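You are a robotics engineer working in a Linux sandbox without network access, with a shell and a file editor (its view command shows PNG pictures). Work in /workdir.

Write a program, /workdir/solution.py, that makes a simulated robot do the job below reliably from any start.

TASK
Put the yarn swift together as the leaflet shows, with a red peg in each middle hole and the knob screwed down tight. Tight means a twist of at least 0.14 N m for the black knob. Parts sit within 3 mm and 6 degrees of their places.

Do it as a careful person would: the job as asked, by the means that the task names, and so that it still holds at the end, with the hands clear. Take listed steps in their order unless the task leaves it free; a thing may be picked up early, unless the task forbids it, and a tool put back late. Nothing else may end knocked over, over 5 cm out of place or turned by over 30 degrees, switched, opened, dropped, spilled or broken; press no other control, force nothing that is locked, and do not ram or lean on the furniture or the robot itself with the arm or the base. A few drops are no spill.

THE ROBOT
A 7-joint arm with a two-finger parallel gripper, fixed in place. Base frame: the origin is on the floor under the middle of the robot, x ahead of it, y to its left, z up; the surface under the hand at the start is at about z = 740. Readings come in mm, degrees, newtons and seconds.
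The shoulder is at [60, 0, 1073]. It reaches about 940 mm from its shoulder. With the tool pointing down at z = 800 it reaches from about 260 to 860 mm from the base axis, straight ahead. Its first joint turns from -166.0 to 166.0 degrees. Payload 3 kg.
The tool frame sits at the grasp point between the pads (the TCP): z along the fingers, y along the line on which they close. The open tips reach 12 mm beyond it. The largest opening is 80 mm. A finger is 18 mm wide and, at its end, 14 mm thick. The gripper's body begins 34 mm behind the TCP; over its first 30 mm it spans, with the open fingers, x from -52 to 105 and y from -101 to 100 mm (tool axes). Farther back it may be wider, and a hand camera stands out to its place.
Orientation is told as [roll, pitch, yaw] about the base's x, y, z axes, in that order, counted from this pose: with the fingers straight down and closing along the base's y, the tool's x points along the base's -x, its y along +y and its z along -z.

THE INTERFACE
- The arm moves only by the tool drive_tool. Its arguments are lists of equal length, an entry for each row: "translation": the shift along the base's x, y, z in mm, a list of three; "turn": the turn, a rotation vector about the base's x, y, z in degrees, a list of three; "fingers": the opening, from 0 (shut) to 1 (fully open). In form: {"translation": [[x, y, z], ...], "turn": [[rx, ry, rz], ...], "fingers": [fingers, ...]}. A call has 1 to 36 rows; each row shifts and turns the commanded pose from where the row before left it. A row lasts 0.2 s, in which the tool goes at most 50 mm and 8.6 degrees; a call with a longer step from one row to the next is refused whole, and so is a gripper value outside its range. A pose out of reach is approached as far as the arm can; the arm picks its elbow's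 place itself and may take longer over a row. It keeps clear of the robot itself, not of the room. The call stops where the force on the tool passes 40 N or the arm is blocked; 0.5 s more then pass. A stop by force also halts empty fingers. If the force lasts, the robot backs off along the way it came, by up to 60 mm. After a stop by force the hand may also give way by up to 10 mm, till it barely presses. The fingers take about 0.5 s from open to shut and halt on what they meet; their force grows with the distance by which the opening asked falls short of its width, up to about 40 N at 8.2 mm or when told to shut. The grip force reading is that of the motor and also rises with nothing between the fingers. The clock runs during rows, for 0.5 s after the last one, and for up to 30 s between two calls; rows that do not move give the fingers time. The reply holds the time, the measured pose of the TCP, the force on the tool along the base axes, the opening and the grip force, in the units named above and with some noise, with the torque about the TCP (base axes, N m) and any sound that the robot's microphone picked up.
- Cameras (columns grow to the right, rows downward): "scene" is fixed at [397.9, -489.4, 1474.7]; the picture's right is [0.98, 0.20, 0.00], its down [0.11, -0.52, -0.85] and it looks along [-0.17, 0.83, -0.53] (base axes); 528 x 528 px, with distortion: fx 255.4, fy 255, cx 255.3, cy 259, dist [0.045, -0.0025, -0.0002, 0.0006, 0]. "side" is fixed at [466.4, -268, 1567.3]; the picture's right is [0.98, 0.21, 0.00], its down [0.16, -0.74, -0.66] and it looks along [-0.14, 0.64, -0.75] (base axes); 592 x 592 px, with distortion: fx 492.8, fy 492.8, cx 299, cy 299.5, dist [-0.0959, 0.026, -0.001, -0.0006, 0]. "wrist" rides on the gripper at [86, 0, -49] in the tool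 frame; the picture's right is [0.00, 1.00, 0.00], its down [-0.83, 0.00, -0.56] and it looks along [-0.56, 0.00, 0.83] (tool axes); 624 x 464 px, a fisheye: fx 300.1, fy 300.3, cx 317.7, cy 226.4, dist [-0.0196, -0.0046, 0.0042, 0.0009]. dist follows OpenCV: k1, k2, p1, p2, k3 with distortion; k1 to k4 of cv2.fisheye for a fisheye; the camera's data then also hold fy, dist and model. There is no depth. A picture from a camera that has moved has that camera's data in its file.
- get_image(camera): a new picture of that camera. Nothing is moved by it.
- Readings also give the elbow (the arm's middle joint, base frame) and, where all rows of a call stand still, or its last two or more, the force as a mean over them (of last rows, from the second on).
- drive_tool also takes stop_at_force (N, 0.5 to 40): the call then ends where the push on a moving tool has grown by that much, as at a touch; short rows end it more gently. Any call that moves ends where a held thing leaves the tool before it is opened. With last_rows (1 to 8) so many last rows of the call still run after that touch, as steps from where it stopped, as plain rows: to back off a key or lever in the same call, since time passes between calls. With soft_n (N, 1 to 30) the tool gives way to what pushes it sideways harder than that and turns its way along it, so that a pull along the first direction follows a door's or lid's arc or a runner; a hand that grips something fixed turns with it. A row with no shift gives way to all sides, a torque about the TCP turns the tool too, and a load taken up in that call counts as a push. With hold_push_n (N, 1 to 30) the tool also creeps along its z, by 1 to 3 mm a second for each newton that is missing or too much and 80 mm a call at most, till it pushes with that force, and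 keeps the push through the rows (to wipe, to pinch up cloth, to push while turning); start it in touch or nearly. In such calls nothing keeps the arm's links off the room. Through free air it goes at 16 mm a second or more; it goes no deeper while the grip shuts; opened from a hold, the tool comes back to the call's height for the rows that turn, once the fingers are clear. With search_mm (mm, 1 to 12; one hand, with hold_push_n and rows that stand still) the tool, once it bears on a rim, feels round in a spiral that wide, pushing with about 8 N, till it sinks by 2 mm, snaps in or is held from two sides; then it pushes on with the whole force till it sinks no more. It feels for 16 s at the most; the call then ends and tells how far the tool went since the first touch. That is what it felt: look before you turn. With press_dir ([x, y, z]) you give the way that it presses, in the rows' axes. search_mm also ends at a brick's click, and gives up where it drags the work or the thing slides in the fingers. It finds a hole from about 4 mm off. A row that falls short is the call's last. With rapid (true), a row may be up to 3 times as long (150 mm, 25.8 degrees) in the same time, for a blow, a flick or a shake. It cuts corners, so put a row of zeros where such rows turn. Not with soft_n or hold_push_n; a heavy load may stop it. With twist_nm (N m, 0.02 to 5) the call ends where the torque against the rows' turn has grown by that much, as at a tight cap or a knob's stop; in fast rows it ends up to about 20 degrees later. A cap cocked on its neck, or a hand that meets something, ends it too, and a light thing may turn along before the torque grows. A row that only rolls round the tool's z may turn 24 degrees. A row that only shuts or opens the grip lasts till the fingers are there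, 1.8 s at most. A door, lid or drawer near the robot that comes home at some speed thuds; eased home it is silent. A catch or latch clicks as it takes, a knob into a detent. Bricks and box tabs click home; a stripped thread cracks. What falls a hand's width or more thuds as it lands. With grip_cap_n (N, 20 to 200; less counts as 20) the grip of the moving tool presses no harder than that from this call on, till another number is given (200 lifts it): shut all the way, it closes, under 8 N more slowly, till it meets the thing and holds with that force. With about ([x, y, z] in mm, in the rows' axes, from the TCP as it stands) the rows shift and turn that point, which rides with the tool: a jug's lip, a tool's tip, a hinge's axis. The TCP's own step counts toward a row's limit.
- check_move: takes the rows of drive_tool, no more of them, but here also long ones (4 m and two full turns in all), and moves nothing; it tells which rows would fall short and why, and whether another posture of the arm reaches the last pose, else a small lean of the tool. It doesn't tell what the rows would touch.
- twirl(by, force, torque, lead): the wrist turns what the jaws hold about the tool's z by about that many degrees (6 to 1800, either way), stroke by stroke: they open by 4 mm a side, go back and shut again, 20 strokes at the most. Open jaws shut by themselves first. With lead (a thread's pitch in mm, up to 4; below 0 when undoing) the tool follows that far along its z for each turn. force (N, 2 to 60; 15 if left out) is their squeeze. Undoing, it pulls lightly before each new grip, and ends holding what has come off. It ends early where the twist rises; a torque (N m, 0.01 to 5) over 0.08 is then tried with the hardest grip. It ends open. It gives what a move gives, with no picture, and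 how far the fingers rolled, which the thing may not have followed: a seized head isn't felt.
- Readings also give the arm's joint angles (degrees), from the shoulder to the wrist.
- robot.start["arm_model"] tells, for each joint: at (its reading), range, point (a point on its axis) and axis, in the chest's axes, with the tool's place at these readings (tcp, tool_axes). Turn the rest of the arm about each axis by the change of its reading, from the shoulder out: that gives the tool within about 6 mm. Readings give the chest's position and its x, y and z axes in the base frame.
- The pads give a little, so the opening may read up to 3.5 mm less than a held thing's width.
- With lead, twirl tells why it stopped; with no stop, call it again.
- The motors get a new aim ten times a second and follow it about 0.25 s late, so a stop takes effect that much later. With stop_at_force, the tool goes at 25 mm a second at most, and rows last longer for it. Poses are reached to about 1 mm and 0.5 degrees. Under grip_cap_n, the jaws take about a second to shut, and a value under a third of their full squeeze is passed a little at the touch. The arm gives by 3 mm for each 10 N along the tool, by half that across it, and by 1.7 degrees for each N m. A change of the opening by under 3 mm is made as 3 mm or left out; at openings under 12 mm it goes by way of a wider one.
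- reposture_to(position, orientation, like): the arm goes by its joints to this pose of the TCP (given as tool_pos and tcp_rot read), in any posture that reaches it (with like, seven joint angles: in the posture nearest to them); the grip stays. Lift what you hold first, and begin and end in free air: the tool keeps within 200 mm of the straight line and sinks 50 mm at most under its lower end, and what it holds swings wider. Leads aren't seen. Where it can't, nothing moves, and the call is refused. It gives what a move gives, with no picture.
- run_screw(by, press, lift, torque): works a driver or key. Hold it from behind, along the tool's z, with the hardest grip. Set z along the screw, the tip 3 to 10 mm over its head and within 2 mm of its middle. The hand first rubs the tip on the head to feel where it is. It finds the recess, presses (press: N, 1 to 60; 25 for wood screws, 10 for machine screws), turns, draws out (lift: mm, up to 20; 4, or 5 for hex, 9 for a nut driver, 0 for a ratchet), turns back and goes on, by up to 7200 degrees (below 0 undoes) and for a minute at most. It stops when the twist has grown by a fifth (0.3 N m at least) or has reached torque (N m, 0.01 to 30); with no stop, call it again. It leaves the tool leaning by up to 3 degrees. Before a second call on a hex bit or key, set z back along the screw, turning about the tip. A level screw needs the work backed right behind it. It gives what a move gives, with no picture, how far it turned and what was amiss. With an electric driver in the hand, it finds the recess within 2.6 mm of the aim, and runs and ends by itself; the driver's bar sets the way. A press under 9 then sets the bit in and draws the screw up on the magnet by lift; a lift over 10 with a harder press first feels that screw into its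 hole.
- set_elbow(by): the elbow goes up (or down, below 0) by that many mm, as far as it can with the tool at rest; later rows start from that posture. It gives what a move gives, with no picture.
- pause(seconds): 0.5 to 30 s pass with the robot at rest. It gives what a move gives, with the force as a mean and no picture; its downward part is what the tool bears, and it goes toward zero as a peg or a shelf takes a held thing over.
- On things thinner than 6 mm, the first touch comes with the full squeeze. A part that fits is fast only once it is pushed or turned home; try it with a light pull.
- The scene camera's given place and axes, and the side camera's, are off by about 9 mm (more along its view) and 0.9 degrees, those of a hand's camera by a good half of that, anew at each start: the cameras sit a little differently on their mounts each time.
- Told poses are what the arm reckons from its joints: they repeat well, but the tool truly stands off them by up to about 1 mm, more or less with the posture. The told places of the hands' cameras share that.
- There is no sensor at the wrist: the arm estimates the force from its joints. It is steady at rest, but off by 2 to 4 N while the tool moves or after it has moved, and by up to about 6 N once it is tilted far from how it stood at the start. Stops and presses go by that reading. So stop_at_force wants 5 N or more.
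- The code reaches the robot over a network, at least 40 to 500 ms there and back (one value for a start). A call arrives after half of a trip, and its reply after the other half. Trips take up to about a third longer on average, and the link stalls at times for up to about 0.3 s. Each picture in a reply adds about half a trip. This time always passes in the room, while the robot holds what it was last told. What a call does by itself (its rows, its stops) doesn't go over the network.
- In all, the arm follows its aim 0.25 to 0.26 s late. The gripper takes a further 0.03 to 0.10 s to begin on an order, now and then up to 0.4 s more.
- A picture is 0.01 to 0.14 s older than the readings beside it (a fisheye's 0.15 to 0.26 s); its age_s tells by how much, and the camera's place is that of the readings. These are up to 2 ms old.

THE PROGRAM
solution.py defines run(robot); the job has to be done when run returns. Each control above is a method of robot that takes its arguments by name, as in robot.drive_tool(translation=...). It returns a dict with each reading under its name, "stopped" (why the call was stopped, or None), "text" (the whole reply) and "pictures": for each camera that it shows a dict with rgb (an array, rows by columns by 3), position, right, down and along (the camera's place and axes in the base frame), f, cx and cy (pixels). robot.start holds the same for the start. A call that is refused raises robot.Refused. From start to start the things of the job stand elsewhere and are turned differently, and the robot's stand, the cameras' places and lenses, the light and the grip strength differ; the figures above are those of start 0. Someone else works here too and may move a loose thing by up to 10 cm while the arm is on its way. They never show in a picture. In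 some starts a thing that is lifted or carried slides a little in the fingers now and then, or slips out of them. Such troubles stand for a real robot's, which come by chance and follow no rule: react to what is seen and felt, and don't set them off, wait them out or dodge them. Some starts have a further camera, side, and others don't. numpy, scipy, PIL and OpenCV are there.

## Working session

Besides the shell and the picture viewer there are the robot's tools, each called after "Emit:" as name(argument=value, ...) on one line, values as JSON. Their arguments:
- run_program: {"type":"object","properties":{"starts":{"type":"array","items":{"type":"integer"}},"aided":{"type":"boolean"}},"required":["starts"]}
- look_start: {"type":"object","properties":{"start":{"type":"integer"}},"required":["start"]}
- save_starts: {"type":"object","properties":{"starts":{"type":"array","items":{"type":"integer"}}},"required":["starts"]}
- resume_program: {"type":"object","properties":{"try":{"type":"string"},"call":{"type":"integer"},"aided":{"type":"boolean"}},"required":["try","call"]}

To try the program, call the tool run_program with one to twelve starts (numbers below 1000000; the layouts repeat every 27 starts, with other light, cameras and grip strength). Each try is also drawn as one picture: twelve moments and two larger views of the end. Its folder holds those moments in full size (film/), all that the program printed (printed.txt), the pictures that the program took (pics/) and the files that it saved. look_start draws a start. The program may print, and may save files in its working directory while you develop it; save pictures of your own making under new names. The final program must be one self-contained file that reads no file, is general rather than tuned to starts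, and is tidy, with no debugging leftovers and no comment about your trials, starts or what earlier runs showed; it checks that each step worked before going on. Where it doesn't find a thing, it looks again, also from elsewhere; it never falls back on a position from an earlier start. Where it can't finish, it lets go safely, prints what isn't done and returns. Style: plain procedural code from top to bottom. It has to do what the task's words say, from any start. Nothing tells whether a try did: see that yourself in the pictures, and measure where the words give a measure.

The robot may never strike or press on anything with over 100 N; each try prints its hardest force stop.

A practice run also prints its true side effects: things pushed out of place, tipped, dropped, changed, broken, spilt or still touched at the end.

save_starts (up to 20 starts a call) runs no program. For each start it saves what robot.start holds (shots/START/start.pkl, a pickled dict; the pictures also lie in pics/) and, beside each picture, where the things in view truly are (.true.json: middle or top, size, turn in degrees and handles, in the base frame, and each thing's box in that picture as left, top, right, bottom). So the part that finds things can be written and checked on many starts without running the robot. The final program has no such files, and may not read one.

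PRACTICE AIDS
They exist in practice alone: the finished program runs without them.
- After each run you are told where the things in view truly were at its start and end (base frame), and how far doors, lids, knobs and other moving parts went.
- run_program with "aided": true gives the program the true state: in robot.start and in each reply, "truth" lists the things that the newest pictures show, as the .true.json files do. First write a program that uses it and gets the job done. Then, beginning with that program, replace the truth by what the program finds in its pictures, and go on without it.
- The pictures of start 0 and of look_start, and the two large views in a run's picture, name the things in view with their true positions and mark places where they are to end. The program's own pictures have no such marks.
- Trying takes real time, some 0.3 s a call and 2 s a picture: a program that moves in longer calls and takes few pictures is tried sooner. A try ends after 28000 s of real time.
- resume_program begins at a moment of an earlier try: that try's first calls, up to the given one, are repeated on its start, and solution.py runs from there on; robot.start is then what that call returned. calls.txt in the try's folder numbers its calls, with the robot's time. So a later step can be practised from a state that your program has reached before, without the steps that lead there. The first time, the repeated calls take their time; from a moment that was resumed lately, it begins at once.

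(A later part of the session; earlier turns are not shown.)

```bash
cd /workdir && cut -c1-210 runs/013_start0/log.txt | head -150
```

```text
[1 p0 1s] == regroup
[1 p0 1s]   route [[467, 52, 1082, 0, -52], [467, 52, 1082, 0, -52], [470, 52, 1150, 0, 0], [470, 52, 1150, 0, 0]] 0.0s
[2 p0 4s]   > drive 9  [350.8, 368.8, 1150.0] [-0.3, 0.1, 52.1] F [-0.1, 0.9, -1.2] gap 80.1 
[4 p1 5s]    stencil ['teal'] [(0.72, [420.0, 520.0, 0.0])]
[4 p1 5s]   route [[470, 52, 1150, 0, 0], [470, 52, 1150, 0, 0], [470, 23, 1150, 0, 0], [470, 23, 1150, 0, 0]] 0.0s
[5 p1 8s]   > drive 7  [491.8, 186.0, 1150.2] [0.4, 0.1, 23.1] F [0.3, 0.3, -0.1] gap 80.1 
[7 p2 9s]   route [[470, 23, 1150, 0, 0], [470, 23, 1150, 0, 0], [470, 55, 1150, 0, 0], [470, 55, 1150, 0, 0]] 0.0s
[8 p2 12s]   > drive 8  [327.6, 386.6, 1149.5] [-0.1, 0.0, 55.4] F [0.0, -1.0, -0.5] gap 80.1 
[10 p3 14s]   route [[470, 55, 1150, 0, 0], [470, 55, 1150, 0, 0], [470, 87, 1150, 0, 0], [470, 87, 1150, 0, 0]] 0.0s
[11 p3 17s]   > drive 8  [81.2, 469.2, 1149.2] [0.1, -0.2, 87.3] F [0.7, -0.2, -0.8] gap 80.1 
[13 p4 18s]    stencil ['teal'] [(0.8, [420.0, 520.0, 0.0])]
[13 p4 18s]    stencil ['dark'] [(0.89, [64.0, 612.0, 153.0])]
[13 p4 18s]    stencil ['pale'] [(0.83, [460.0, 200.0, 141.0])]
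[13 p4 18s]    stencil ['teal'] [(0.8, [420.0, 520.0, 0.0])]
[13 p4 18s]    stencil ['dark'] [(0.89, [64.0, 612.0, 153.0])]
[13 p4 18s]    stencil ['pale'] [(0.83, [460.0, 200.0, 141.0])]
[13 p4 18s]    stencil ['teal'] [(0.8, [420.0, 520.0, 0.0])]
[13 p4 18s]    stencil ['dark'] [(0.89, [64.0, 612.0, 153.0])]
[13 p4 18s]    stencil ['pale'] [(0.83, [460.0, 200.0, 141.0])]
[13 p4 18s] calibrate 0.94 table 739.90 [ 2.65 -0.14 -7.88 -0.1  -0.36  0.04]
[13 p4 18s]    stencil ['teal', 'faded'] [(0.74, [504.0, 664.0, -48.0]), (0.48, [464.0, 660.0, -60.0]), (0.48, [480.0, 916.0, 140.0])]
[13 p4 18s]    fit leaflet 3  q 0.94 [507.12 662.48 740.09  -0.     0.01 -45.93] 
[13 p4 18s]    fit leaflet 3  q 0.94 [506.44 662.22 740.24  -0.     0.   -46.19] 
[13 p4 18s]    fit leaflet 3  q 0.00 [480.  916.  739.9  -0.    0.  140. ] 
[13 p4 18s]    stencil ['pale', 'red'] [(0.71, [636.0, 316.0, 171.0]), (0.53, [596.0, 324.0, 171.0]), (0.52, [676.0, 312.0, 177.0])]
[13 p4 18s]    fit peg block 3  q 0.91 [635.4  319.56 740.04   0.02  -0.01 173.53] 
[13 p4 18s]    fit peg block 3  q 0.60 [585.73 325.15 740.21   0.01  -0.   173.34] 
[13 p4 18s]    fit peg block 3  q 0.62 [684.95 313.93 739.89   0.01  -0.01 173.69] 
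[13 p4 18s]   route [[470, 87, 1149, 0, 0], [470, 87, 1149, 0, 0], [450, 26, 900, 0, -90], [450, 26, 900, 0, -90]] 0.1s
[14 p4 30s]   > drive 23  [464.1, 198.7, 900.9] [0.0, 0.1, -63.5] F [-0.8, 0.9, 0.1] gap 80.1 
[16 p5 31s]   route [[450, 26, 901, 0, -90], [450, 26, 901, 0, -90], [450, 26, 900, 25, 90], [450, 26, 900, 25, 90]] 0.1s
[17 p5 38s]   > drive 27  [464.5, 199.4, 898.6] [0.3, 25.1, 116.0] F [0.0, -3.2, -0.8] gap 80.1 
[19 p6 39s] calibrate 0.95 table 739.48 [ 2.63 -2.28 -7.42 -0.13 -0.41  0.22]
[19 p6 39s]    fit foot 3  q 0.96 [425.16 525.58 740.1    0.     0.     0.9 ] 
[19 p6 39s]    fit dark arm 3  q 0.91 [ 59.64 620.78 740.11  -0.     0.02 152.  ] 
[19 p6 39s]    fit pale arm 3  q 0.92 [465.55 197.36 739.57  -0.01  -0.01 141.81] 
[19 p6 39s]    fit leaflet 3  q 0.94 [509.79 661.08 739.96  -0.     0.01 -46.12] 
[19 p6 39s]    fit peg block 3  q 0.91 [637.43 317.69 739.12   0.02  -0.02 173.29] 
[19 p6 39s]    stencil ['brass'] [(0.84, [296.0, 424.0, 0.0]), (0.0, [292.0, -84.0, 0.0]), (0.0, [304.0, 680.0, 0.0])]
[19 p6 39s]    fit collar 3  q 0.95 [296.4  422.58 739.92   0.     0.    -2.89] 
[19 p6 39s]    fit collar 3  q 0.00 [292.   -84.   739.48   0.     0.    -0.  ] 
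[19 p6 39s]    fit collar 3  q 0.00 [304.   680.   739.48   0.    -0.    -0.  ] 
[19 p6 39s]    stencil ['black'] [(0.91, [288.0, 596.0, 0.0]), (0.67, [760.0, -172.0, 0.0]), (0.65, [716.0, -132.0, 0.0])]
[19 p6 39s]    fit knob 3  q 0.80 [286.55 596.51 739.51   0.     0.     0.05] 
[19 p6 39s]    fit knob 3  q 0.27 [ 752.34 -166.33  739.36   -0.     -0.     -0.18] 
[19 p6 39s]    fit knob 3  q 0.50 [ 718.29 -134.2   739.42   -0.     -0.      0.22] 
[19 p6 39s] cross yaw 0 8.9
[19 p6 39s] == insert collar 
[19 p6 39s] == pick collar 
[19 p6 39s] plan_grip collar (np.float64(16.865895808716743), (0, 17, 0), 60) 0.1s
[19 p6 39s]   route [[452, 26, 899, 25, 90], [452, 26, 899, 25, 90], [484, 61, 817, 0, -4], [484, 61, 817, 0, -4]] 0.0s
[20 p6 44s]   > drive 11  [294.8, 421.6, 816.1] [-0.3, -0.1, 57.0] F [0.4, 1.0, 0.0] gap 56.1 
[22 p7 46s]    fit collar 1  q 0.81 [296.56 424.03 739.86   0.    -0.01  54.65] err [ 0.6  1.  -0.1] tilt 0
[23 p7 47s]   > drive 2  [296.7, 424.3, 796.6] [0.1, 0.3, 54.9] F [-0.5, -0.3, 0.5] gap 56.1 
[24 p7 51s]   > drive 13 9 [296.2, 424.4, 757.5] [-0.2, -0.1, 54.4] F [-0.4, -0.2, 1.2] gap 56.1 
[26 p8 52s]    fit collar 1  q 0.67 [296.67 424.22 739.7    0.    -0.02  52.01] err [ 0.7  1.2 -0.3] tilt 0
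[27 p8 54s]   > drive 1  [297.1, 424.3, 756.6] [0.2, -0.4, 52.3] F [-0.9, -0.2, 0.7] gap 56.1 
[28 p8 55s]   > drive 1  [297.1, 424.3, 756.6] [0.1, -0.4, 52.4] F [-0.7, -0.4, 1.0] gap 36.1 
[29 p8 57s]   > drive 6  [296.9, 424.8, 786.4] [0.2, -0.4, 52.4] F [0.5, 0.1, -3.2] gap 36.1 
[31 p9 58s]    fit collar 1 held q 0.71 [ -0.33   0.7  -16.82  -0.    -0.12  -0.02] err [ 1.5  0.8 -0.3] tilt 0
[31 p9 58s]    fit collar 1 held q 0.71 [ -0.3    0.71 -16.84   0.02  -0.13  -0.01] err [ 1.5  0.8 -0.3] tilt 0
[31 p9 58s]    fit collar 1 held q 0.71 [ -0.34   0.7  -16.81  -0.    -0.11  -0.01] err [ 1.4  0.8 -0.3] tilt 0
[31 p9 58s]    fit collar 1 held q 0.71 [ -0.29   0.7  -16.84   0.    -0.13  -0.01] err [ 1.5  0.8 -0.3] tilt 0
[31 p9 58s]    fit collar 1 held q 0.71 [ -0.35   0.7  -16.81   0.    -0.07  -0.02] err [ 1.4  0.7 -0.3] tilt 0
[31 p9 58s]    fit collar 1 held q 0.71 [ -0.31   0.71 -16.83   0.01  -0.16  -0.01] err [ 1.5  0.8 -0.3] tilt 0
[31 p9 58s] best_turn 90
[31 p9 58s]   route [[486, 61, 787, 0, -8], [486, 61, 837, 0, -8], [641, 55, 863, 0, 36], [641, 55, 863, 0, 36]] 0.1s
[32 p9 63s]   > drive 13  [425.5, 525.8, 863.1] [0.1, 0.1, 90.8] F [0.2, -1.3, 0.2] gap 36.1 
[34 p10 64s]    fit collar 1 held q 0.70 [ -0.52   0.71 -16.69  -0.04   0.     0.02] err [1.  0.  0.5] tilt 0
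[34 p10 64s]    fit collar 1 held q 0.70 [ -0.47   0.7  -16.71  -0.05  -0.04   0.01] err [1.  0.1 0.5] tilt 0
[34 p10 64s]    fit collar 1 held q 0.70 [ -0.54   0.7  -16.67  -0.06  -0.01   0.02] err [ 1.  -0.   0.5] tilt 0
[34 p10 64s]    fit collar 1 held q 0.70 [ -0.5    0.71 -16.69  -0.04  -0.     0.02] err [1.  0.  0.5] tilt 0
[34 p10 64s]    fit collar 1 held q 0.70 [ -0.55   0.71 -16.67  -0.04   0.06   0.01] err [ 1.  -0.   0.5] tilt 0
[34 p10 64s]    fit collar 1 held q 0.70 [ -0.48   0.7  -16.69  -0.07  -0.08   0.02] err [1.  0.  0.5] tilt 0
[34 p10 64s]    fit foot 1  q 0.88 [425.83 527.11 739.77  -0.     0.01   0.56] err [ 0.8  0.1 -0.2] tilt 0
[35 p10 66s]   > drive 2  [426.1, 527.7, 842.4] [0.1, 0.1, 90.8] F [0.4, -0.8, -1.0] gap 36.1 
[37 p11 67s]    fit collar 1 held q 0.71 [ -0.32   0.74 -16.82   0.1   -0.01   0.02] err [ 0.9  0.4 -0.4] tilt 0
[37 p11 67s]    fit collar 1 held q 0.71 [ -0.29   0.74 -16.84   0.09  -0.03   0.02] err [ 0.9  0.4 -0.5] tilt 0
[37 p11 67s]    fit collar 1 held q 0.71 [ -0.35   0.73 -16.8    0.09   0.     0.02] err [ 0.9  0.4 -0.4] tilt 0
[37 p11 67s]    fit collar 1 held q 0.71 [ -0.3    0.74 -16.83   0.1   -0.02   0.02] err [ 0.9  0.4 -0.5] tilt 0
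[37 p11 67s]    fit collar 1 held q 0.71 [ -0.35   0.73 -16.79   0.09   0.03   0.03] err [ 0.9  0.4 -0.4] tilt 0
[37 p11 67s]    fit collar 1 held q 0.71 [ -0.29   0.74 -16.83   0.09  -0.05   0.  ] err [ 0.9  0.4 -0.5] tilt 0
[37 p11 67s]    fit foot 1  q 0.88 [425.83 527.29 739.66  -0.01   0.     1.18] err [ 0.8  0.3 -0.3] tilt 0
[37 p11 67s] lined up [-0.04 -0.1  -4.89] [ 0.04 -0.17  0.42]
[38 p11 72s]   > drive 16 12 [426.1, 528.3, 790.6] [0.1, 0.0, 90.8] F [-0.7, -1.0, 3.6] gap 36.1 
[38 p11 72s] == leave_seated collar 
[39 p11 73s]   > drive 1  [426.0, 528.2, 789.5] [0.0, 0.5, 90.8] F [-0.3, 0.0, 2.1] gap 56.1 
[40 p11 75s]   > drive 6  [426.5, 527.8, 848.8] [0.0, 0.5, 90.8] F [-0.8, 0.0, -1.0] gap 56.1 
[42 p12 76s]    fit foot 1  q 0.78 [425.82 527.29 739.76  -0.03   0.02   1.43] err [ 0.8  0.3 -0.2] tilt 0
[42 p12 76s]    fit collar 1  q 0.64 [425.82 527.52 773.92   0.36  -2.71  91.31] err [ 0.9  0.2 -0.1] tilt 0
[42 p12 76s] cross yaw 0 10.1
[42 p12 76s] == shift knob (np.float64(271.5507470229364), np.float64(671.5082217299315))
[42 p12 76s] == pick knob 
[42 p12 76s] plan_grip knob (np.float64(7.961457828353325), (0, 23, 0), 105) 0.1s
[42 p12 76s]   route [[643, 55, 849, 0, 36], [643, 55, 873, 0, 36], [638, 69, 873, 0, 36], [638, 69, 823, 0, 36]] 0.0s
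[43 p12 80s]   > drive 10  [286.0, 597.1, 822.3] [-0.1, -0.3, 105.3] F [-1.0, -1.1, 0.0] gap 52.1 
[45 p13 81s]    fit knob 1  q 0.77 [286.38 597.79 739.77  -0.    -0.   105.72] err [ 0.4  0.8 -0.2] tilt 0
[46 p13 83s]   > drive 2  [285.7, 597.4, 802.3] [-0.1, 0.2, 105.8] F [1.0, -0.5, 1.4] gap 52.1 
[47 p13 87s]   > drive 13 9 [286.4, 597.4, 763.3] [0.2, -0.2, 105.9] F [-0.4, 0.5, 0.3] gap 52.1 
[49 p14 88s]    fit knob 1  q 0.82 [286.22 597.98 740.09   0.    -0.   107.6 ] err [0.2 1.  0.1] tilt 0
[50 p14 90s]   > drive 1  [286.0, 598.4, 762.5] [0.3, 0.3, 107.7] F [-0.4, 0.1, 0.1] gap 52.1 
[51 p14 91s]   > drive 1  [286.1, 598.5, 762.7] [0.2, 0.3, 107.7] F [-0.6, -0.1, 0.2] gap 31.9 
[52 p14 93s]   > drive 6  [285.9, 597.9, 792.2] [0.2, 0.3, 107.7] F [0.1, -0.4, -1.7] gap 31.9 
[54 p15 94s]    fit knob 1 held q 0.88 [ -0.48   0.62 -23.01   0.09   1.36  -0.02] err [ 1.1  1.6 -0.6] tilt 0
[54 p15 94s] == set_down
[54 p15 94s] best_turn 105
[54 p15 94s]   route [[639, 69, 792, 0, 38], [639, 69, 792, 0, 38], [704, 72, 787, -1, 33], [704, 72, 787, -1, 33]] 0.0s
[55 p15 97s]   > drive 5  [270.5, 671.7, 787.7] [-0.5, -1.7, 105.0] F [-0.1, 0.0, 0.8] gap 31.9 
[57 p16 98s]    fit knob 1 held q 0.86 [ -0.5    0.66 -23.03  -0.02   1.43  -0.03] err [ 1.   1.4 -0.1] tilt 2
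[58 p16 102s]   > drive 11 7 [271.8, 672.4, 762.9] [0.1, -1.2, 105.0] F [-0.8, -0.2, 2.5] gap 31.9 {'stopped': "stopped in row 11: the force on the tool changed by as much as was asked; the commanded pose now l
[59 p16 103s]   > drive 1  [271.8, 671.8, 762.9] [0.1, -1.2, 105.0] F [-0.8, 0.5, 1.6] gap 51.9 
[60 p16 105s]   > drive 6  [272.0, 671.8, 822.3] [0.1, -1.2, 105.0] F [-0.9, 0.2, -2.1] gap 51.9 
[62 p17 106s]    fit knob 1  q 0.77 [271.91 671.7  740.32  -0.     0.   105.62] err [0.9 0.7 0.3] tilt 0
[62 p17 106s] == insert dark arm 
[62 p17 106s] == pick dark arm 
[62 p17 106s] plan_grip dark arm (np.float64(10.259646596975315), (35, 17, 0), 0) 0.0s
[62 p17 106s]   route [[705, 72, 823, -1, 32], [705, 72, 823, -1, 32], [638, 93, 817, 0, 59], [638, 93, 817, 0, 59]] 0.0s
[63 p17 109s]   > drive 8  [28.0, 636.7, 817.2] [0.3, -0.1, 152.3] F [0.6, -0.7, 0.0] gap 48.8 
[65 p18 111s]    fit dark arm 1  q 0.90 [ 58.62 621.72 739.4   -0.     0.03 151.93] err [ 0.6  0.7 -0.6] tilt 0
[66 p18 112s]   > drive 2  [27.3, 638.2, 796.0] [0.0, 0.3, 152.2] F [0.6, 0.1, 1.0] gap 48.8 
[67 p18 116s]   > drive 13 9 [27.4, 638.7, 757.3] [0.0, -0.4, 151.7] F [-0.7, -0.4, 1.1] gap 48.8 
[69 p19 117s]    fit dark arm 1  q 0.91 [ 58.44 621.91 740.54  -0.01   0.04 152.03] err [0.4 0.9 0.5] tilt 0
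[70 p19 119s]   > drive 1  [27.0, 637.6, 756.2] [0.1, 0.4, 152.3] F [-1.1, 0.1, 1.1] gap 48.8 
[71 p19 120s]   > drive 1  [27.1, 637.6, 756.3] [0.1, 0.3, 152.2] F [-1.2, -0.6, 0.9] gap 29.9 
[72 p19 122s]   > drive 6  [27.1, 638.2, 786.8] [0.1, 0.3, 152.2] F [-0.8, -0.3, -3.6] gap 29.9 
[74 p20 124s]    fit dark arm 1 held q 0.93 [-34.61   0.69 -15.96  -0.06  -0.7   -0.11] err [-0.   0.6  1.2] tilt 0
[74 p20 124s] best_turn 178.56632052443837
[74 p20 124s]   route [[639, 93, 787, 0, 59], [639, 93, 877, 0, 59], [623, 58, 877, 1, 122], [623, 58, 861, 1, 122]] 0.2s
[75 p20 130s]   > drive 24  [390.1, 528.2, 861.2] [-0.1, 0.6, -179.9] F [0.0, -0.6, -1.2] gap 29.9 
[77 p21 132s]    fit dark arm 1 held q 0.92 [-34.6    0.82 -15.86   0.13  -0.91  -0.1 ] err [0.6 0.  1. ] tilt 0
[77 p21 132s]    fit foot 1  q 0.86 [425.74 526.23 739.78  -0.02   0.02   0.28] err [ 0.8 -0.8 -0.2] tilt 0
[78 p21 133s]   > drive 2  [390.2, 527.3, 839.9] [0.1, 1.3, 178.8] F [-0.6, -0.3, -1.8] gap 29.9 
[80 p22 135s]    fit dark arm 1 held q 0.90 [-34.58   0.86 -16.06  -0.    -0.62   0.01] err [ 0.1 -1.   0.3] tilt 1
[80 p22 135s]    fit foot 1  q 0.87 [425.89 526.07 739.67  -0.02   0.02  -0.91] err [ 0.9 -0.9 -0.3] tilt 0
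[81 p22 136s]   > drive 1  [390.4, 527.5, 841.2] [0.2, 0.7, 177.7] F [-0.4, -0.7, -1.8] gap 29.9 
[83 p23 138s]    fit dark arm 1 held q 0.89 [-34.58   0.87 -16.08   0.06  -0.59  -0.  ] err [-0.2 -0.3  0.9] tilt 0
[83 p23 138s]    fit foot 1  q 0.87 [425.82 526.1  739.67  -0.01   0.01  -0.36] err [ 0.8 -0.9 -0.3] tilt 0
[84 p23 139s]   > drive 1  [390.5, 527.0, 840.9] [-0.2, 0.5, 178.2] F [-0.1, -0.2, -2.0] gap 29.9 
[86 p24 141s]    fit dark arm 1 held q 0.89 [-34.56   0.91 -16.16   0.14  -0.51   0.02] err [-0.2 -0.1  0.3] tilt 0
[86 p24 141s]    fit foot 1  q 0.87 [425.9  526.13 739.68  -0.01   0.01  -0.11] err [ 0.9 -0.9 -0.3] tilt 0
[86 p24 141s] lined up [ 0.11  0.2  -4.58] [-0.19 -0.04  0.22]
[87 p24 143s]   > drive 13 12 [390.2, 527.8, 823.9] [-0.2, 0.5, 178.2] F [-1.2, -2.4, 0.7] gap 29.9 {'stopped': "stopped in row 7: the force on the tool changed by as much as was asked; the commanded pose now l
[88 p24 145s]   > drive 3  [391.8, 527.4, 851.4] [0.2, 0.5, 178.7] F [0.8, -0.3, -1.6] gap 29.9 
[88 p24 145s]   route [[623, 58, 851, 0, 121], [623, 58, 876, 0, 121], [623, 58, 876, 1, 121], [623, 58, 862, 1, 121]] 0.0s
[89 p24 147s]   > drive 7  [391.6, 528.4, 861.4] [-0.4, 0.4, 178.7] F [-0.4, -0.3, -0.3] gap 29.9 
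[91 p25 148s]    fit dark arm 1 held q 0.91 [-34.67   0.89 -15.41   0.06   0.5   -0.02] err [-0.2 -0.7  0.9] tilt 1
[91 p25 148s]    fit foot 1  q 0.84 [426.04 526.04 739.89  -0.01   0.02   0.16] err [ 1.  -1.  -0.1] tilt 0
[92 p25 150s]   > drive 2  [390.1, 527.4, 840.8] [0.1, -0.5, 178.4] F [0.1, 0.3, -0.6] gap 29.9 
[94 p26 152s]    fit dark arm 1 held q 0.88 [-34.66   0.98 -15.5    0.25   0.58   0.02] err [ 0.4 -0.5  0.3] tilt 0
[94 p26 152s]    fit foot 1  q 0.86 [425.86 526.15 739.59  -0.     0.01   0.78] err [ 0.9 -0.9 -0.4] tilt 0
```

View /workdir/runs/013_start0/film.png

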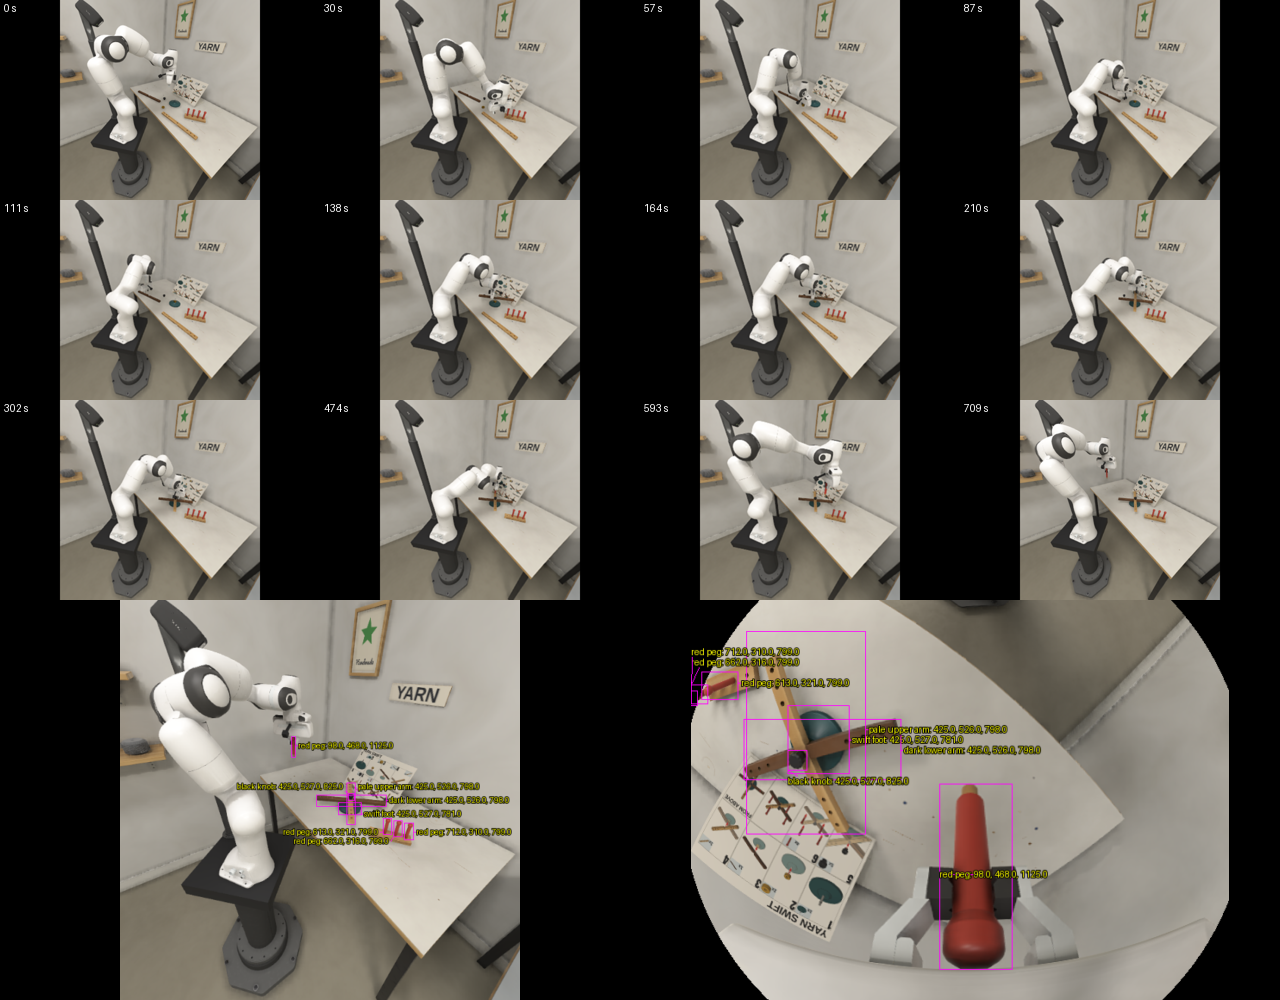

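```bash
cd /workdir && sed -n '151,420p' runs/013_start0/log.txt | grep -v route | awk '{k=$1 $4 $5 $6; if ($4=="fit" && k==last) next; last=k; print}' | sed 's/stopped in row/row/; s/the force on the tool changed by as much as was asked.*/TOUCH/; s/  */ /g' | cut -c1-170 | head -175
```

```text
[95 p26 153s] > drive 1 [391.7, 527.1, 841.7] [0.0, -0.6, 179.3] F [0.0, 0.3, -1.2] gap 29.9 
[97 p27 155s] fit dark arm 1 held q 0.86 [-34.64 0.98 -15.54 0.22 0.63 0.04] err [-0.4 -0.8 -0. ] tilt 0
[97 p27 155s] fit foot 1 q 0.87 [425.71 525.8 739.48 0. 0.01 1.26] err [ 0.7 -1.2 -0.5] tilt 0
[98 p27 156s] > drive 1 [390.4, 526.1, 840.5] [0.0, -0.5, -179.9] F [0.5, 0.5, -0.9] gap 29.9 
[100 p28 158s] fit dark arm 1 held q 0.87 [-34.66 0.98 -15.49 0.19 0.57 0.05] err [ 0.2 -0.1 0.1] tilt 0
[100 p28 158s] fit foot 1 q 0.84 [425.69 526.15 739.46 0.01 0.02 2.03] err [ 0.7 -0.8 -0.5] tilt 0
[101 p28 159s] > drive 1 [390.9, 526.2, 841.0] [-0.4, -0.7, -179.5] F [0.7, -0.5, -0.8] gap 29.9 
[103 p29 161s] fit dark arm 1 held q 0.86 [-34.66 0.97 -15.54 0.14 0.63 0.06] err [-0.3 -0.7 1. ] tilt 0
[103 p29 161s] fit foot 1 q 0.87 [425.75 525.95 739.65 0.01 0.02 3.36] err [ 0.8 -1.1 -0.3] tilt 0
[104 p29 162s] > drive 1 [390.8, 525.5, 840.6] [0.1, -0.6, -178.1] F [0.2, 0.0, -0.6] gap 29.9 
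[106 p30 164s] fit dark arm 1 held q 0.87 [-34.65 0.98 -15.51 0.08 0.59 0.07] err [-0.1 -0.7 0.3] tilt 0
[106 p30 164s] fit foot 1 q 0.87 [425.87 526.05 739.72 0.02 0.01 3.03] err [ 0.9 -1. -0.3] tilt 0
[106 p30 164s] lined up [ 0.05 -0.23 -4.63] [ 0.14 -0.09 -0.25]
[107 p30 168s] > drive 13 12 [390.5, 525.6, 804.0] [-0.3, -0.2, -178.3] F [-0.3, -1.3, 6.0] gap 29.9 
[107 p30 168s] == leave_seated dark arm 
[108 p30 169s] > drive 1 [390.4, 525.6, 804.0] [-0.3, -0.2, -178.3] F [0.8, 0.1, 2.4] gap 49.9 
[109 p30 171s] > drive 6 [391.2, 525.1, 861.9] [-0.3, -0.2, -178.3] F [0.1, -0.5, -0.5] gap 49.9 
[111 p31 173s] fit foot 1 q 0.91 [425.71 526.26 739.59 -0.03 -0.06 2.99] err [ 0.7 -0.7 -0.4] tilt 0
[111 p31 173s] fit dark arm 1 q 0.87 [ 425.88 526.44 788.15 -0.29 0.31 -178.41] err [ 0.8 -0.6 0.1] tilt 0
[111 p31 173s] == insert pale arm 
[111 p31 173s] == pick pale arm 
[111 p31 173s] plan_grip pale arm (np.float64(12.258710813020514), (70, 17, 0), 0) 0.0s
[112 p31 176s] > drive 10 [409.4, 239.5, 815.8] [-0.2, -0.2, 141.7] F [-0.3, 1.4, 0.4] gap 49.9 
[114 p32 178s] fit pale arm 1 q 0.92 [465.23 197.9 739.72 -0. 0.01 141.91] err [ 0.2 -0.1 -0.3] tilt 0
[115 p32 180s] > drive 2 [409.7, 240.6, 796.4] [0.3, 0.0, 142.1] F [-0.8, -0.4, 0.3] gap 49.9 
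[116 p32 183s] > drive 13 9 [410.4, 241.6, 756.8] [0.3, 0.0, 142.1] F [-1.2, -0.3, 0.7] gap 49.9 
[118 p33 184s] fit pale arm 1 q 0.76 [465.38 197.82 740.46 -0. 0.06 141.98] err [ 0.4 -0.2 0.5] tilt 0
[119 p33 186s] > drive 1 [409.7, 241.1, 757.4] [-0.2, 0.0, 141.7] F [-0.6, -0.4, -0.5] gap 49.9 
[120 p33 187s] > drive 1 [409.5, 240.7, 757.5] [-0.1, 0.0, 141.8] F [-0.8, -0.6, -0.3] gap 29.7 
[121 p33 189s] > drive 6 [409.2, 240.9, 787.2] [-0.2, -0.2, 141.7] F [0.1, -0.2, -1.5] gap 29.7 
[123 p34 191s] fit pale arm 1 held q 0.72 [-69.43 0.51 -17.22 -0.35 0.47 0.26] err [-0.1 -0.3 0.8] tilt 0
[123 p34 191s] best_turn 448.5998679146361
[124 p34 198s] > drive 25 [424.8, 595.5, 862.9] [0.3, 0.0, 91.5] F [1.0, -0.4, -1.2] gap 29.7 
[126 p35 199s] fit pale arm 1 held q 0.79 [-69.79 0.43 -17.15 -0.25 0.42 0.2 ] err [1. 0.3 0.4] tilt 1
[126 p35 199s] fit foot 1 q 0.84 [425.93 527.24 739.94 -0.09 -0.09 3.09] err [ 0.9 0.3 -0.1] tilt 0
[127 p35 201s] > drive 2 [423.7, 597.3, 843.7] [0.3, -0.5, 91.6] F [0.5, -0.9, -1.5] gap 29.7 
[129 p36 202s] fit pale arm 1 held q 0.77 [-69.47 0.45 -17.19 -0.24 0.49 0.2 ] err [0.6 0.7 0.2] tilt 1
[129 p36 202s] fit foot 1 q 0.85 [425.77 527.32 740.32 -0.17 -0.09 3.07] err [0.7 0.4 0.3] tilt 0
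[129 p36 202s] lined up [-0. -0.11 -4.88] [-0.01 -0.1 -0.02]
[130 p36 207s] > drive 13 12 [423.8, 597.7, 805.6] [0.3, -0.2, 91.5] F [-2.1, -1.0, 2.3] gap 29.7 
[130 p36 207s] == leave_seated pale arm 
[131 p36 208s] > drive 1 [424.1, 597.4, 804.4] [0.4, -0.7, 91.5] F [-1.3, -0.1, 1.0] gap 49.7 
[132 p36 210s] > drive 6 [423.7, 597.2, 864.4] [0.4, -0.7, 91.5] F [-0.8, -0.2, -2.2] gap 49.7 
[134 p37 211s] fit foot 1 q 0.88 [425.74 527.18 740.01 -0.19 -0.11 3.09] err [0.6 0.3 0. ] tilt 0
[134 p37 211s] fit pale arm 1 q 0.87 [425.58 527.42 788.01 -0.19 0.18 91.63] err [0.5 0.4 0. ] tilt 0
[134 p37 211s] == insert knob 
[134 p37 211s] == pick knob 
[134 p37 211s] plan_grip knob (np.float64(8.560059581176837), (0, 23, 0), 345) 0.1s
[135 p37 214s] > drive 6 [271.4, 671.7, 823.0] [-0.1, 0.0, 90.8] F [-0.1, -0.7, 0.1] gap 52.8 
[137 p38 215s] fit knob 1 q 0.67 [272.4 671.53 739.92 -0. -0. 92.08] err [ 1.4 0.5 -0.1] tilt 0
[138 p38 217s] > drive 2 [271.6, 671.6, 802.7] [-0.1, 0.0, 91.8] F [-1.2, -1.2, 0.9] gap 52.8 
[139 p38 220s] > drive 13 9 [272.3, 672.1, 763.1] [-0.1, 0.1, 92.3] F [0.3, -0.3, 0.9] gap 52.8 
[141 p39 222s] fit knob 1 q 0.64 [272.13 672.5 740.12 0. -0. 94.39] err [1.1 1.5 0.1] tilt 0
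[142 p39 224s] > drive 1 [271.5, 672.4, 762.9] [-0.1, 0.1, 94.3] F [0.1, 0.1, 0.2] gap 52.8 
[143 p39 225s] > drive 1 [271.9, 672.7, 763.0] [-0.1, 0.1, 94.3] F [0.1, -0.3, 0.1] gap 32.8 
[144 p39 227s] > drive 6 [271.8, 673.0, 792.8] [-0.1, 0.0, 94.3] F [0.7, 0.6, -2.5] gap 32.8 
[146 p40 228s] fit knob 1 held q 0.85 [ 0. 0.79 -23.32 0.11 0.51 -0.02] err [ 0.5 0.8 -0.5] tilt 0
[146 p40 228s] best_turn 75
[147 p40 232s] > drive 14 [425.8, 526.6, 869.1] [0.0, -0.6, 78.2] F [-0.7, 0.1, -0.8] gap 32.8 
[149 p41 234s] fit knob 1 held q 0.85 [ 0.06 0.82 -23.39 0.04 0.46 -0.04] err [1.3 0.9 0. ] tilt 1
[149 p41 234s] fit foot 1 q 0.89 [426.05 527.42 739.81 -0.19 -0.08 3.08] err [ 1. 0.6 -0.2] tilt 0
[150 p41 236s] > drive 2 [426.3, 527.8, 848.4] [0.1, -0.6, 78.2] F [-0.4, -0.9, 2.0] gap 32.8 
[152 p42 237s] fit knob 1 held q 0.82 [ -0.09 0.84 -23.14 -0.14 -0.35 -0.06] err [ 0.7 0.3 -0.5] tilt 1
[152 p42 237s] fit foot 1 q 0.86 [425.96 527.55 739.72 -0.17 -0.04 3.08] err [ 0.9 0.7 -0.3] tilt 0
[153 p42 239s] > drive 1 [426.5, 528.8, 849.6] [0.0, 0.8, 78.2] F [-0.2, -1.2, 0.1] gap 32.8 
[155 p43 240s] fit knob 1 held q 0.80 [ -0.03 0.83 -23.25 -0.02 0.23 -0.11] err [ 0.8 0.5 -0.6] tilt 1
[155 p43 240s] fit foot 1 q 0.88 [425.82 527.53 739.69 -0.16 -0.03 3.08] err [ 0.8 0.6 -0.3] tilt 0
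[156 p43 242s] > drive 1 [426.6, 527.5, 848.4] [0.4, -0.2, 78.2] F [-0.1, -0.7, -0.3] gap 32.8 
[158 p44 243s] fit knob 1 held q 0.86 [ -0.12 0.81 -23.18 -0.04 0.47 -0.13] err [ 1.2 1.5 -0.7] tilt 1
[158 p44 243s] fit foot 1 q 0.86 [425.98 527.72 739.66 -0.15 -0.04 3.08] err [ 1. 0.8 -0.3] tilt 0
[159 p44 245s] > drive 1 [426.6, 527.5, 848.4] [-0.1, -0.4, 78.2] F [-0.5, -0.7, 0.0] gap 32.8 
[161 p45 246s] fit knob 1 held q 0.86 [ -0.15 0.84 -23.18 -0.01 0.54 -0.15] err [ 1.1 1.4 -0.6] tilt 0
[161 p45 246s] fit foot 1 q 0.86 [426. 527.58 739.79 -0.15 -0.02 3.07] err [ 1. 0.7 -0.2] tilt 0
[161 p45 246s] lined up [-0.17 0.4 -4.63] [0.19 0.05 0.09]
[162 p45 249s] > drive 7 6 [426.4, 527.8, 839.8] [0.0, -0.7, 78.2] F [-0.7, 1.6, 0.8] gap 32.8 {'stopped': "row 7: TOUCH
[162 p45 249s] == tighten_knob
[163 p45 302s] > twirl 0 [426.1, 526.2, 838.6] [-0.2, -0.6, 78.0] F [-0.6, -0.5, -0.3] gap 50.8 {'fingers rolled': 720.0, 'strokes': 6}
[164 p45 303s] > drive 1 [426.1, 526.2, 838.6] [-0.3, -0.6, 78.0] F [-0.5, -0.4, -0.1] gap 50.8 
[166 p46 304s] fit foot 1 q 0.77 [426.03 527.77 739.5 -0.15 -0.05 3.09] err [ 1. 0.9 -0.5] tilt 0
[166 p46 304s] fit knob 1 q 0.70 [426.09 527.65 814.11 0.01 -0.38 3.09] err [1. 0.6 0.1] tilt 0
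[167 p46 307s] > drive 1 [425.9, 527.9, 837.4] [0.2, -0.4, 78.0] F [-0.7, -0.7, -0.4] gap 50.8 
[168 p46 361s] > twirl 0 [426.1, 526.5, 836.1] [0.1, -0.1, 78.3] F [-0.3, 0.5, 0.8] gap 50.6 {'fingers rolled': 720.0, 'strokes': 6}
[169 p46 362s] > drive 1 [426.1, 526.5, 836.1] [0.1, -0.1, 78.3] F [-0.2, 0.4, 0.7] gap 50.6 
[171 p47 363s] fit foot 1 q 0.77 [425.72 527.82 739.83 -0.16 -0.06 3.03] err [ 0.7 0.9 -0.2] tilt 0
[171 p47 363s] fit knob 1 q 0.78 [425.91 527.69 811.94 -0.14 -0.3 3.03] err [ 0.8 0.7 -0.1] tilt 0
[172 p47 366s] > drive 1 [425.6, 527.9, 834.3] [0.1, -0.1, 78.3] F [-0.1, 0.2, 0.9] gap 50.6 
[173 p47 426s] > twirl 0 [425.5, 526.9, 833.3] [0.3, -0.4, 79.4] F [0.1, -0.6, -0.6] gap 49.9 {'stopped': 'the twist at the wrist rose to the torque asked for', 'fingers 
[174 p47 428s] > drive 1 [425.5, 526.9, 833.3] [0.3, -0.4, 79.4] F [0.1, -0.5, -0.6] gap 52.8 
[176 p48 429s] fit foot 1 q 0.76 [425.28 527.59 739.69 -0.16 -0.08 2.99] err [ 0.2 0.7 -0.3] tilt 0
[176 p48 429s] fit knob 1 q 0.69 [425.45 527.57 809.25 -0.04 0.31 2.99] err [ 0.5 0.6 -0.7] tilt 0
[177 p48 433s] > drive 6 [425.3, 526.4, 893.0] [0.3, -0.4, 79.4] F [-0.6, -0.6, -1.0] gap 52.8 
[177 p48 433s] plan_grip peg 4 (np.float64(22.48347313474906), (0, 79, 0), 330) 0.2s
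[177 p48 433s] == insert peg 4 
[177 p48 433s] == pick peg 4 
[177 p48 433s] plan_grip peg 4 (np.float64(22.483952473351714), (0, 79, 0), 330) 0.2s
[178 p48 437s] > drive 15 [563.7, 326.7, 883.5] [0.0, -0.1, 143.5] F [-0.5, -1.6, 0.6] gap 35.9 
[180 p49 438s] fit peg block 1 q 0.94 [637.65 318.07 739.72 0.02 0.02 173.4 ] err [-0.4 -0.9 -0.3] tilt 0
[180 p49 438s] fit peg 4 1 q 0.83 [563.44 326.47 744.74 0.01 0.16 143.4 ] err [ 0.3 -0.4 -0.3] tilt 0
[181 p49 440s] > drive 2 [562.0, 326.4, 863.9] [0.3, 0.3, 143.5] F [0.0, -0.8, 1.1] gap 35.9 
[182 p49 444s] > drive 13 9 [562.7, 326.4, 823.6] [-0.1, -0.1, 143.5] F [-0.4, -1.1, 0.8] gap 35.9 
[184 p50 445s] fit peg block 1 q 0.89 [637.62 318.15 740.02 0.02 0.11 173.3 ] err [-0.4 -0.8 0. ] tilt 0
[184 p50 445s] fit peg 4 1 q 0.85 [563.07 326.51 745.07 0.25 -0.33 143.3 ] err [ 0.5 -0.5 0.1] tilt 0
[185 p50 447s] > drive 1 [562.7, 326.4, 823.6] [-0.1, -0.1, 143.5] F [-0.4, -1.0, 0.8] gap 35.9 
[186 p50 448s] > drive 1 [562.7, 326.4, 823.6] [-0.1, -0.1, 143.5] F [-0.3, -1.0, 0.6] gap 15.8 
[187 p50 450s] > drive 6 [562.4, 326.4, 853.2] [0.0, -0.1, 143.5] F [0.0, -0.8, -1.4] gap 15.8 
[189 p51 451s] fit peg 4 1 held q 0.88 [ -0.57 0.58 -77.29 0.09 -0.67 -0.02] err [ 1.9 -1.4 2.2] tilt 0
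[189 p51 451s] best_turn 90
[190 p51 457s] > drive 22 [419.8, 673.1, 910.4] [-0.1, 1.2, -178.8] F [-0.2, -1.2, 0.6] gap 15.8 
[192 p52 459s] fit peg 4 1 held q 0.88 [ -3.59 0.49 -73.64 -0.15 1.12 -0.05] err [3.2 0.2 5. ] tilt 1
[192 p52 459s] fit foot 1 q 0.96 [425.58 526.66 740.01 -0.09 -0.27 3.1 ] err [ 0.4 -0.3 0. ] tilt 0
[192 p52 459s] fit pale arm 1 q 0.93 [425.33 526.75 788.06 -0.36 -0. 91.6 ] err [ 1.3 -0.2 0.1] tilt 0
[193 p52 461s] > drive 2 [417.7, 671.7, 886.7] [0.3, -1.2, -178.4] F [0.1, -0.3, 0.7] gap 15.8 
[195 p53 462s] fit peg 4 1 held q 0.88 [ -4.56 0.48 -72.38 -0.21 2.37 -0.05] err [ 3.5 -0.7 6.3] tilt 1
[195 p53 462s] fit foot 1 q 0.96 [425.65 526.56 739.76 -0.08 -0.34 3.09] err [ 0.4 -0.4 -0.2] tilt 0
[195 p53 462s] fit pale arm 1 q 0.93 [425.26 526.6 787.82 -0.38 0.01 91.59] err [ 1.2 -0.4 -0.2] tilt 0
[196 p53 464s] > drive 1 [419.1, 671.9, 884.7] [0.0, -2.5, -177.9] F [-0.1, -0.7, 1.4] gap 15.8 
[198 p54 465s] fit peg 4 1 held q 0.88 [ -4.73 0.51 -72.39 -0.2 2.76 -0.06] err [ 2.9 -0.1 6.7] tilt 2
[198 p54 465s] fit foot 1 q 0.95 [425.62 526.7 739.91 -0.15 -0.34 2.99] err [ 0.4 -0.2 -0.1] tilt 0
[198 p54 465s] fit pale arm 1 q 0.93 [425.18 526.56 788.12 -0.56 0.73 91.8 ] err [ 1.1 -0.3 0.1] tilt 1
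[199 p54 467s] > drive 1 [419.5, 671.9, 884.2] [0.6, -2.9, -178.0] F [0.1, -1.3, 1.3] gap 15.8 
[201 p55 468s] fit peg 4 1 held q 0.88 [ -4.92 0.5 -72.15 -0.23 2.81 -0.06] err [ 3.9 -0.3 7.1] tilt 3
[201 p55 468s] fit foot 1 q 0.95 [425.49 526.44 740.04 -0.22 -0.32 2.99] err [ 0.3 -0.4 0. ] tilt 0
[201 p55 468s] fit pale arm 1 q 0.93 [425.05 526.25 788.41 -0.44 1.16 91.96] err [ 1. -0.6 0.4] tilt 1
[202 p55 470s] > drive 1 [418.1, 671.6, 882.2] [0.6, -2.9, -178.0] F [0.7, -1.0, 1.7] gap 15.8 
[204 p56 471s] fit peg 4 1 held q 0.88 [ -4.82 0.54 -72.16 -0.19 2.7 -0.07] err [ 4. -0.8 7. ] tilt 3
[204 p56 471s] fit foot 1 q 0.91 [425.6 525.96 739.86 -0.34 -0.23 2.99] err [ 0.4 -0.8 -0.1] tilt 0
[204 p56 471s] fit pale arm 1 q 0.92 [425.12 525.74 788.5 -0.46 2.06 92.28] err [ 1. -0.9 -0.5] tilt 2
[205 p56 473s] > drive 1 [416.8, 671.4, 880.3] [0.0, -2.5, -177.9] F [0.5, -0.6, 2.0] gap 15.8 
[207 p57 474s] fit peg 4 1 held q 0.88 [ -5.03 0.55 -72.05 -0.19 2.84 -0.08] err [ 4.1 -0.5 6.3] tilt 2
[207 p57 474s] fit foot 1 q 0.83 [425.76 526.09 739.79 -0.44 -0.14 2.93] err [ 0.7 -0.6 -0.2] tilt 0
[207 p57 474s] fit pale arm 1 q 0.93 [425.28 525.8 788.65 -0.55 2.86 92.5 ] err [ 1.2 -0.7 -0.4] tilt 3
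[208 p57 476s] > drive 1 [417.1, 671.6, 880.0] [0.0, -2.9, -177.4] F [1.0, -0.8, 3.7] gap 15.8 
[208 p57 476s] lined up [ 0.23 0.36 -6.39] [-0.19 -0.07 -0.03]
[209 p57 478s] > drive 10 6 [417.0, 671.7, 879.6] [0.3, -2.8, -177.5] F [0.9, -0.7, 3.9] gap 15.8 {'stopped': "row 3: TOUCH
[210 p57 479s] > drive 1 [416.5, 671.5, 887.0] [0.3, -2.9, -177.5] F [-0.3, -1.0, 0.1] gap 15.8 
[211 p57 481s] > drive 7 [417.7, 672.7, 899.0] [0.3, -2.9, -177.5] F [0.3, -0.2, 0.5] gap 15.8 
[213 p58 482s] fit peg 4 1 held q 0.88 [ -4.87 0.64 -72.41 -0.12 2.7 -0.08] err [ 3.3 -0.6 6.9] tilt 3
[213 p58 482s] fit foot 1 q 0.79 [425.65 526.02 740.33 -0.35 -0.3 4.34] err [ 0.4 -0.7 0.3] tilt 0
[213 p58 482s] fit pale arm 1 q 0.93 [425.26 525.88 788.37 -0.05 0.02 92.87] err [ 1.2 -0.1 0.4] tilt 0
[214 p58 485s] > drive 2 [416.6, 671.1, 886.0] [0.2, -2.4, -176.9] F [0.0, 0.0, 0.8] gap 15.8 
[216 p59 486s] fit peg 4 1 held q 0.88 [ -5.01 0.59 -72.12 -0.16 2.86 -0.09] err [ 3.8 -0. 6.8] tilt 2
[216 p59 486s] fit foot 1 q 0.95 [425.78 526. 740.18 -0.41 -0.34 4.24] err [ 0.5 -0.7 0.2] tilt 0
[216 p59 486s] fit pale arm 1 q 0.93 [425.28 525.85 788.22 0.01 0.4 92.96] err [ 1.3 -1.1 0.2] tilt 0
[217 p59 488s] > drive 1 [415.1, 670.8, 883.9] [-0.2, -3.0, -176.9] F [0.3, 0.2, 1.0] gap 15.8 
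[219 p60 490s] fit peg 4 1 held q 0.88 [ -4.96 0.63 -72.13 -0.12 2.74 -0.09] err [ 4.1 -0.2 7.1] tilt 3
[219 p60 490s] fit foot 1 q 0.93 [425.85 526.32 740.24 -0.44 -0.38 4.58] err [ 0.5 -0.4 0.2] tilt 0
[219 p60 490s] fit pale arm 1 q 0.93 [425.45 525.94 788.36 -0.4 1.14 93.76] err [ 0.4 -0.9 0.4] tilt 1
[220 p60 491s] > drive 1 [414.2, 670.8, 882.1] [0.5, -2.4, -176.1] F [0.4, -0.3, 1.0] gap 15.8 
[222 p61 493s] fit peg 4 1 held q 0.88 [ -5.09 0.66 -72.01 -0.08 3.01 -0.08] err [ 3.5 -0.4 7.1] tilt 2
[222 p61 493s] fit foot 1 q 0.92 [425.93 526.13 740.1 -0.54 -0.33 4.2 ] err [ 0.7 -0.5 0.1] tilt 0
[222 p61 493s] fit pale arm 1 q 0.92 [425.56 525.94 788.51 -0.49 2.07 93.78] err [ 0.4 -0.7 -0.5] tilt 2
[223 p61 494s] > drive 1 [413.3, 671.3, 881.1] [0.1, -2.9, -176.1] F [-0.2, -0.5, 0.9] gap 15.8 
[225 p62 496s] fit peg 4 1 held q 0.88 [ -5.13 0.64 -72.06 -0.12 3.08 -0.08] err [ 3.2 -0.5 7.2] tilt 3
[225 p62 496s] fit foot 1 q 0.90 [425.89 526.06 740.2 -0.64 -0.25 4.48] err [ 0.7 -0.5 0.2] tilt 0
[225 p62 496s] fit pale arm 1 q 0.93 [425.54 525.94 788.75 -0.6 2.47 94.16] err [ 0.4 -0.6 -0.3] tilt 3
[226 p62 498s] > drive 1 [413.3, 671.4, 879.6] [0.1, -3.4, -175.6] F [0.1, -0.2, 2.1] gap 15.8 
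[228 p63 499s] fit peg 4 1 held q 0.88 [ -5.17 0.63 -71.86 -0.12 2.96 -0.08] err [ 3.2 -0.5 6.8] tilt 3
[228 p63 499s] fit foot 1 q 0.88 [425.75 525.89 739.86 -0.73 -0.18 4.47] err [ 0.6 -0.6 -0.1] tilt 0
[228 p63 499s] fit pale arm 1 q 0.93 [425.38 525.77 788.6 -0.27 3.09 94.39] err [ 0.3 -0.7 -0.4] tilt 3
[229 p63 501s] > drive 1 [412.5, 671.4, 879.1] [0.1, -2.9, -175.6] F [-0.1, -1.3, 5.0] gap 15.8 
[229 p63 501s] lined up [ 0.03 0.43 -6.31] [-0.03 0.06 0.07]
[230 p63 502s] > drive 10 6 [412.3, 671.5, 879.3] [0.0, -2.9, -175.5] F [0.0, -0.2, 2.9] gap 15.8 {'stopped': "row 3: TOUCH
[231 p63 503s] > drive 1 [412.2, 671.1, 886.5] [0.6, -2.8, -175.6] F [-0.2, -1.0, -1.2] gap 15.8 
[232 p63 505s] > drive 7 [412.7, 672.2, 897.7] [0.0, -2.9, -175.6] F [0.9, -0.3, 1.0] gap 15.8 
[234 p64 507s] fit peg 4 1 held q 0.88 [ -5.05 0.67 -72.14 -0.1 2.81 -0.09] err [ 3.7 -0.9 6.9] tilt 3
[234 p64 507s] fit foot 1 q 0.79 [426.07 526.05 740.45 -0.66 -0.33 5.96] err [ 0.8 -0.5 0.5] tilt 0
[234 p64 507s] fit pale arm 1 q 0.93 [425.65 525.83 788.26 -0.24 0.05 94.62] err [ 0.6 -0.2 0.3] tilt 0
[235 p64 510s] > drive 2 [412.0, 670.1, 885.6] [-0.1, -2.8, -175.6] F [0.2, 0.2, 0.5] gap 15.8 
[237 p65 511s] fit peg 4 1 held q 0.88 [ -4.81 0.65 -72.23 -0.11 2.62 -0.09] err [3.9 0.1 6.3] tilt 3
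[237 p65 511s] fit foot 1 q 0.94 [426.14 525.95 740.3 -0.74 -0.35 5.77] err [ 0.8 -0.5 0.3] tilt 0
[237 p65 511s] fit pale arm 1 q 0.92 [425.65 525.89 788.16 -0.42 0.61 94.68] err [ 0.6 -1. 0.2] tilt 1
[237 p65 511s] lined up [ 0.08 0.33 -6.65] [-0.21 -0.29 0.37]
[238 p65 513s] > drive 10 6 [412.2, 670.7, 879.5] [0.3, -2.8, -175.0] F [-0.3, -0.5, 2.7] gap 15.8 {'stopped': "row 4: TOUCH
[239 p65 515s] > drive 2 [411.3, 670.9, 892.8] [0.3, -2.9, -175.0] F [-0.5, -0.8, -0.8] gap 15.8 
[239 p65 515s] !! Setback: the peg 4 does not go into its seat
```

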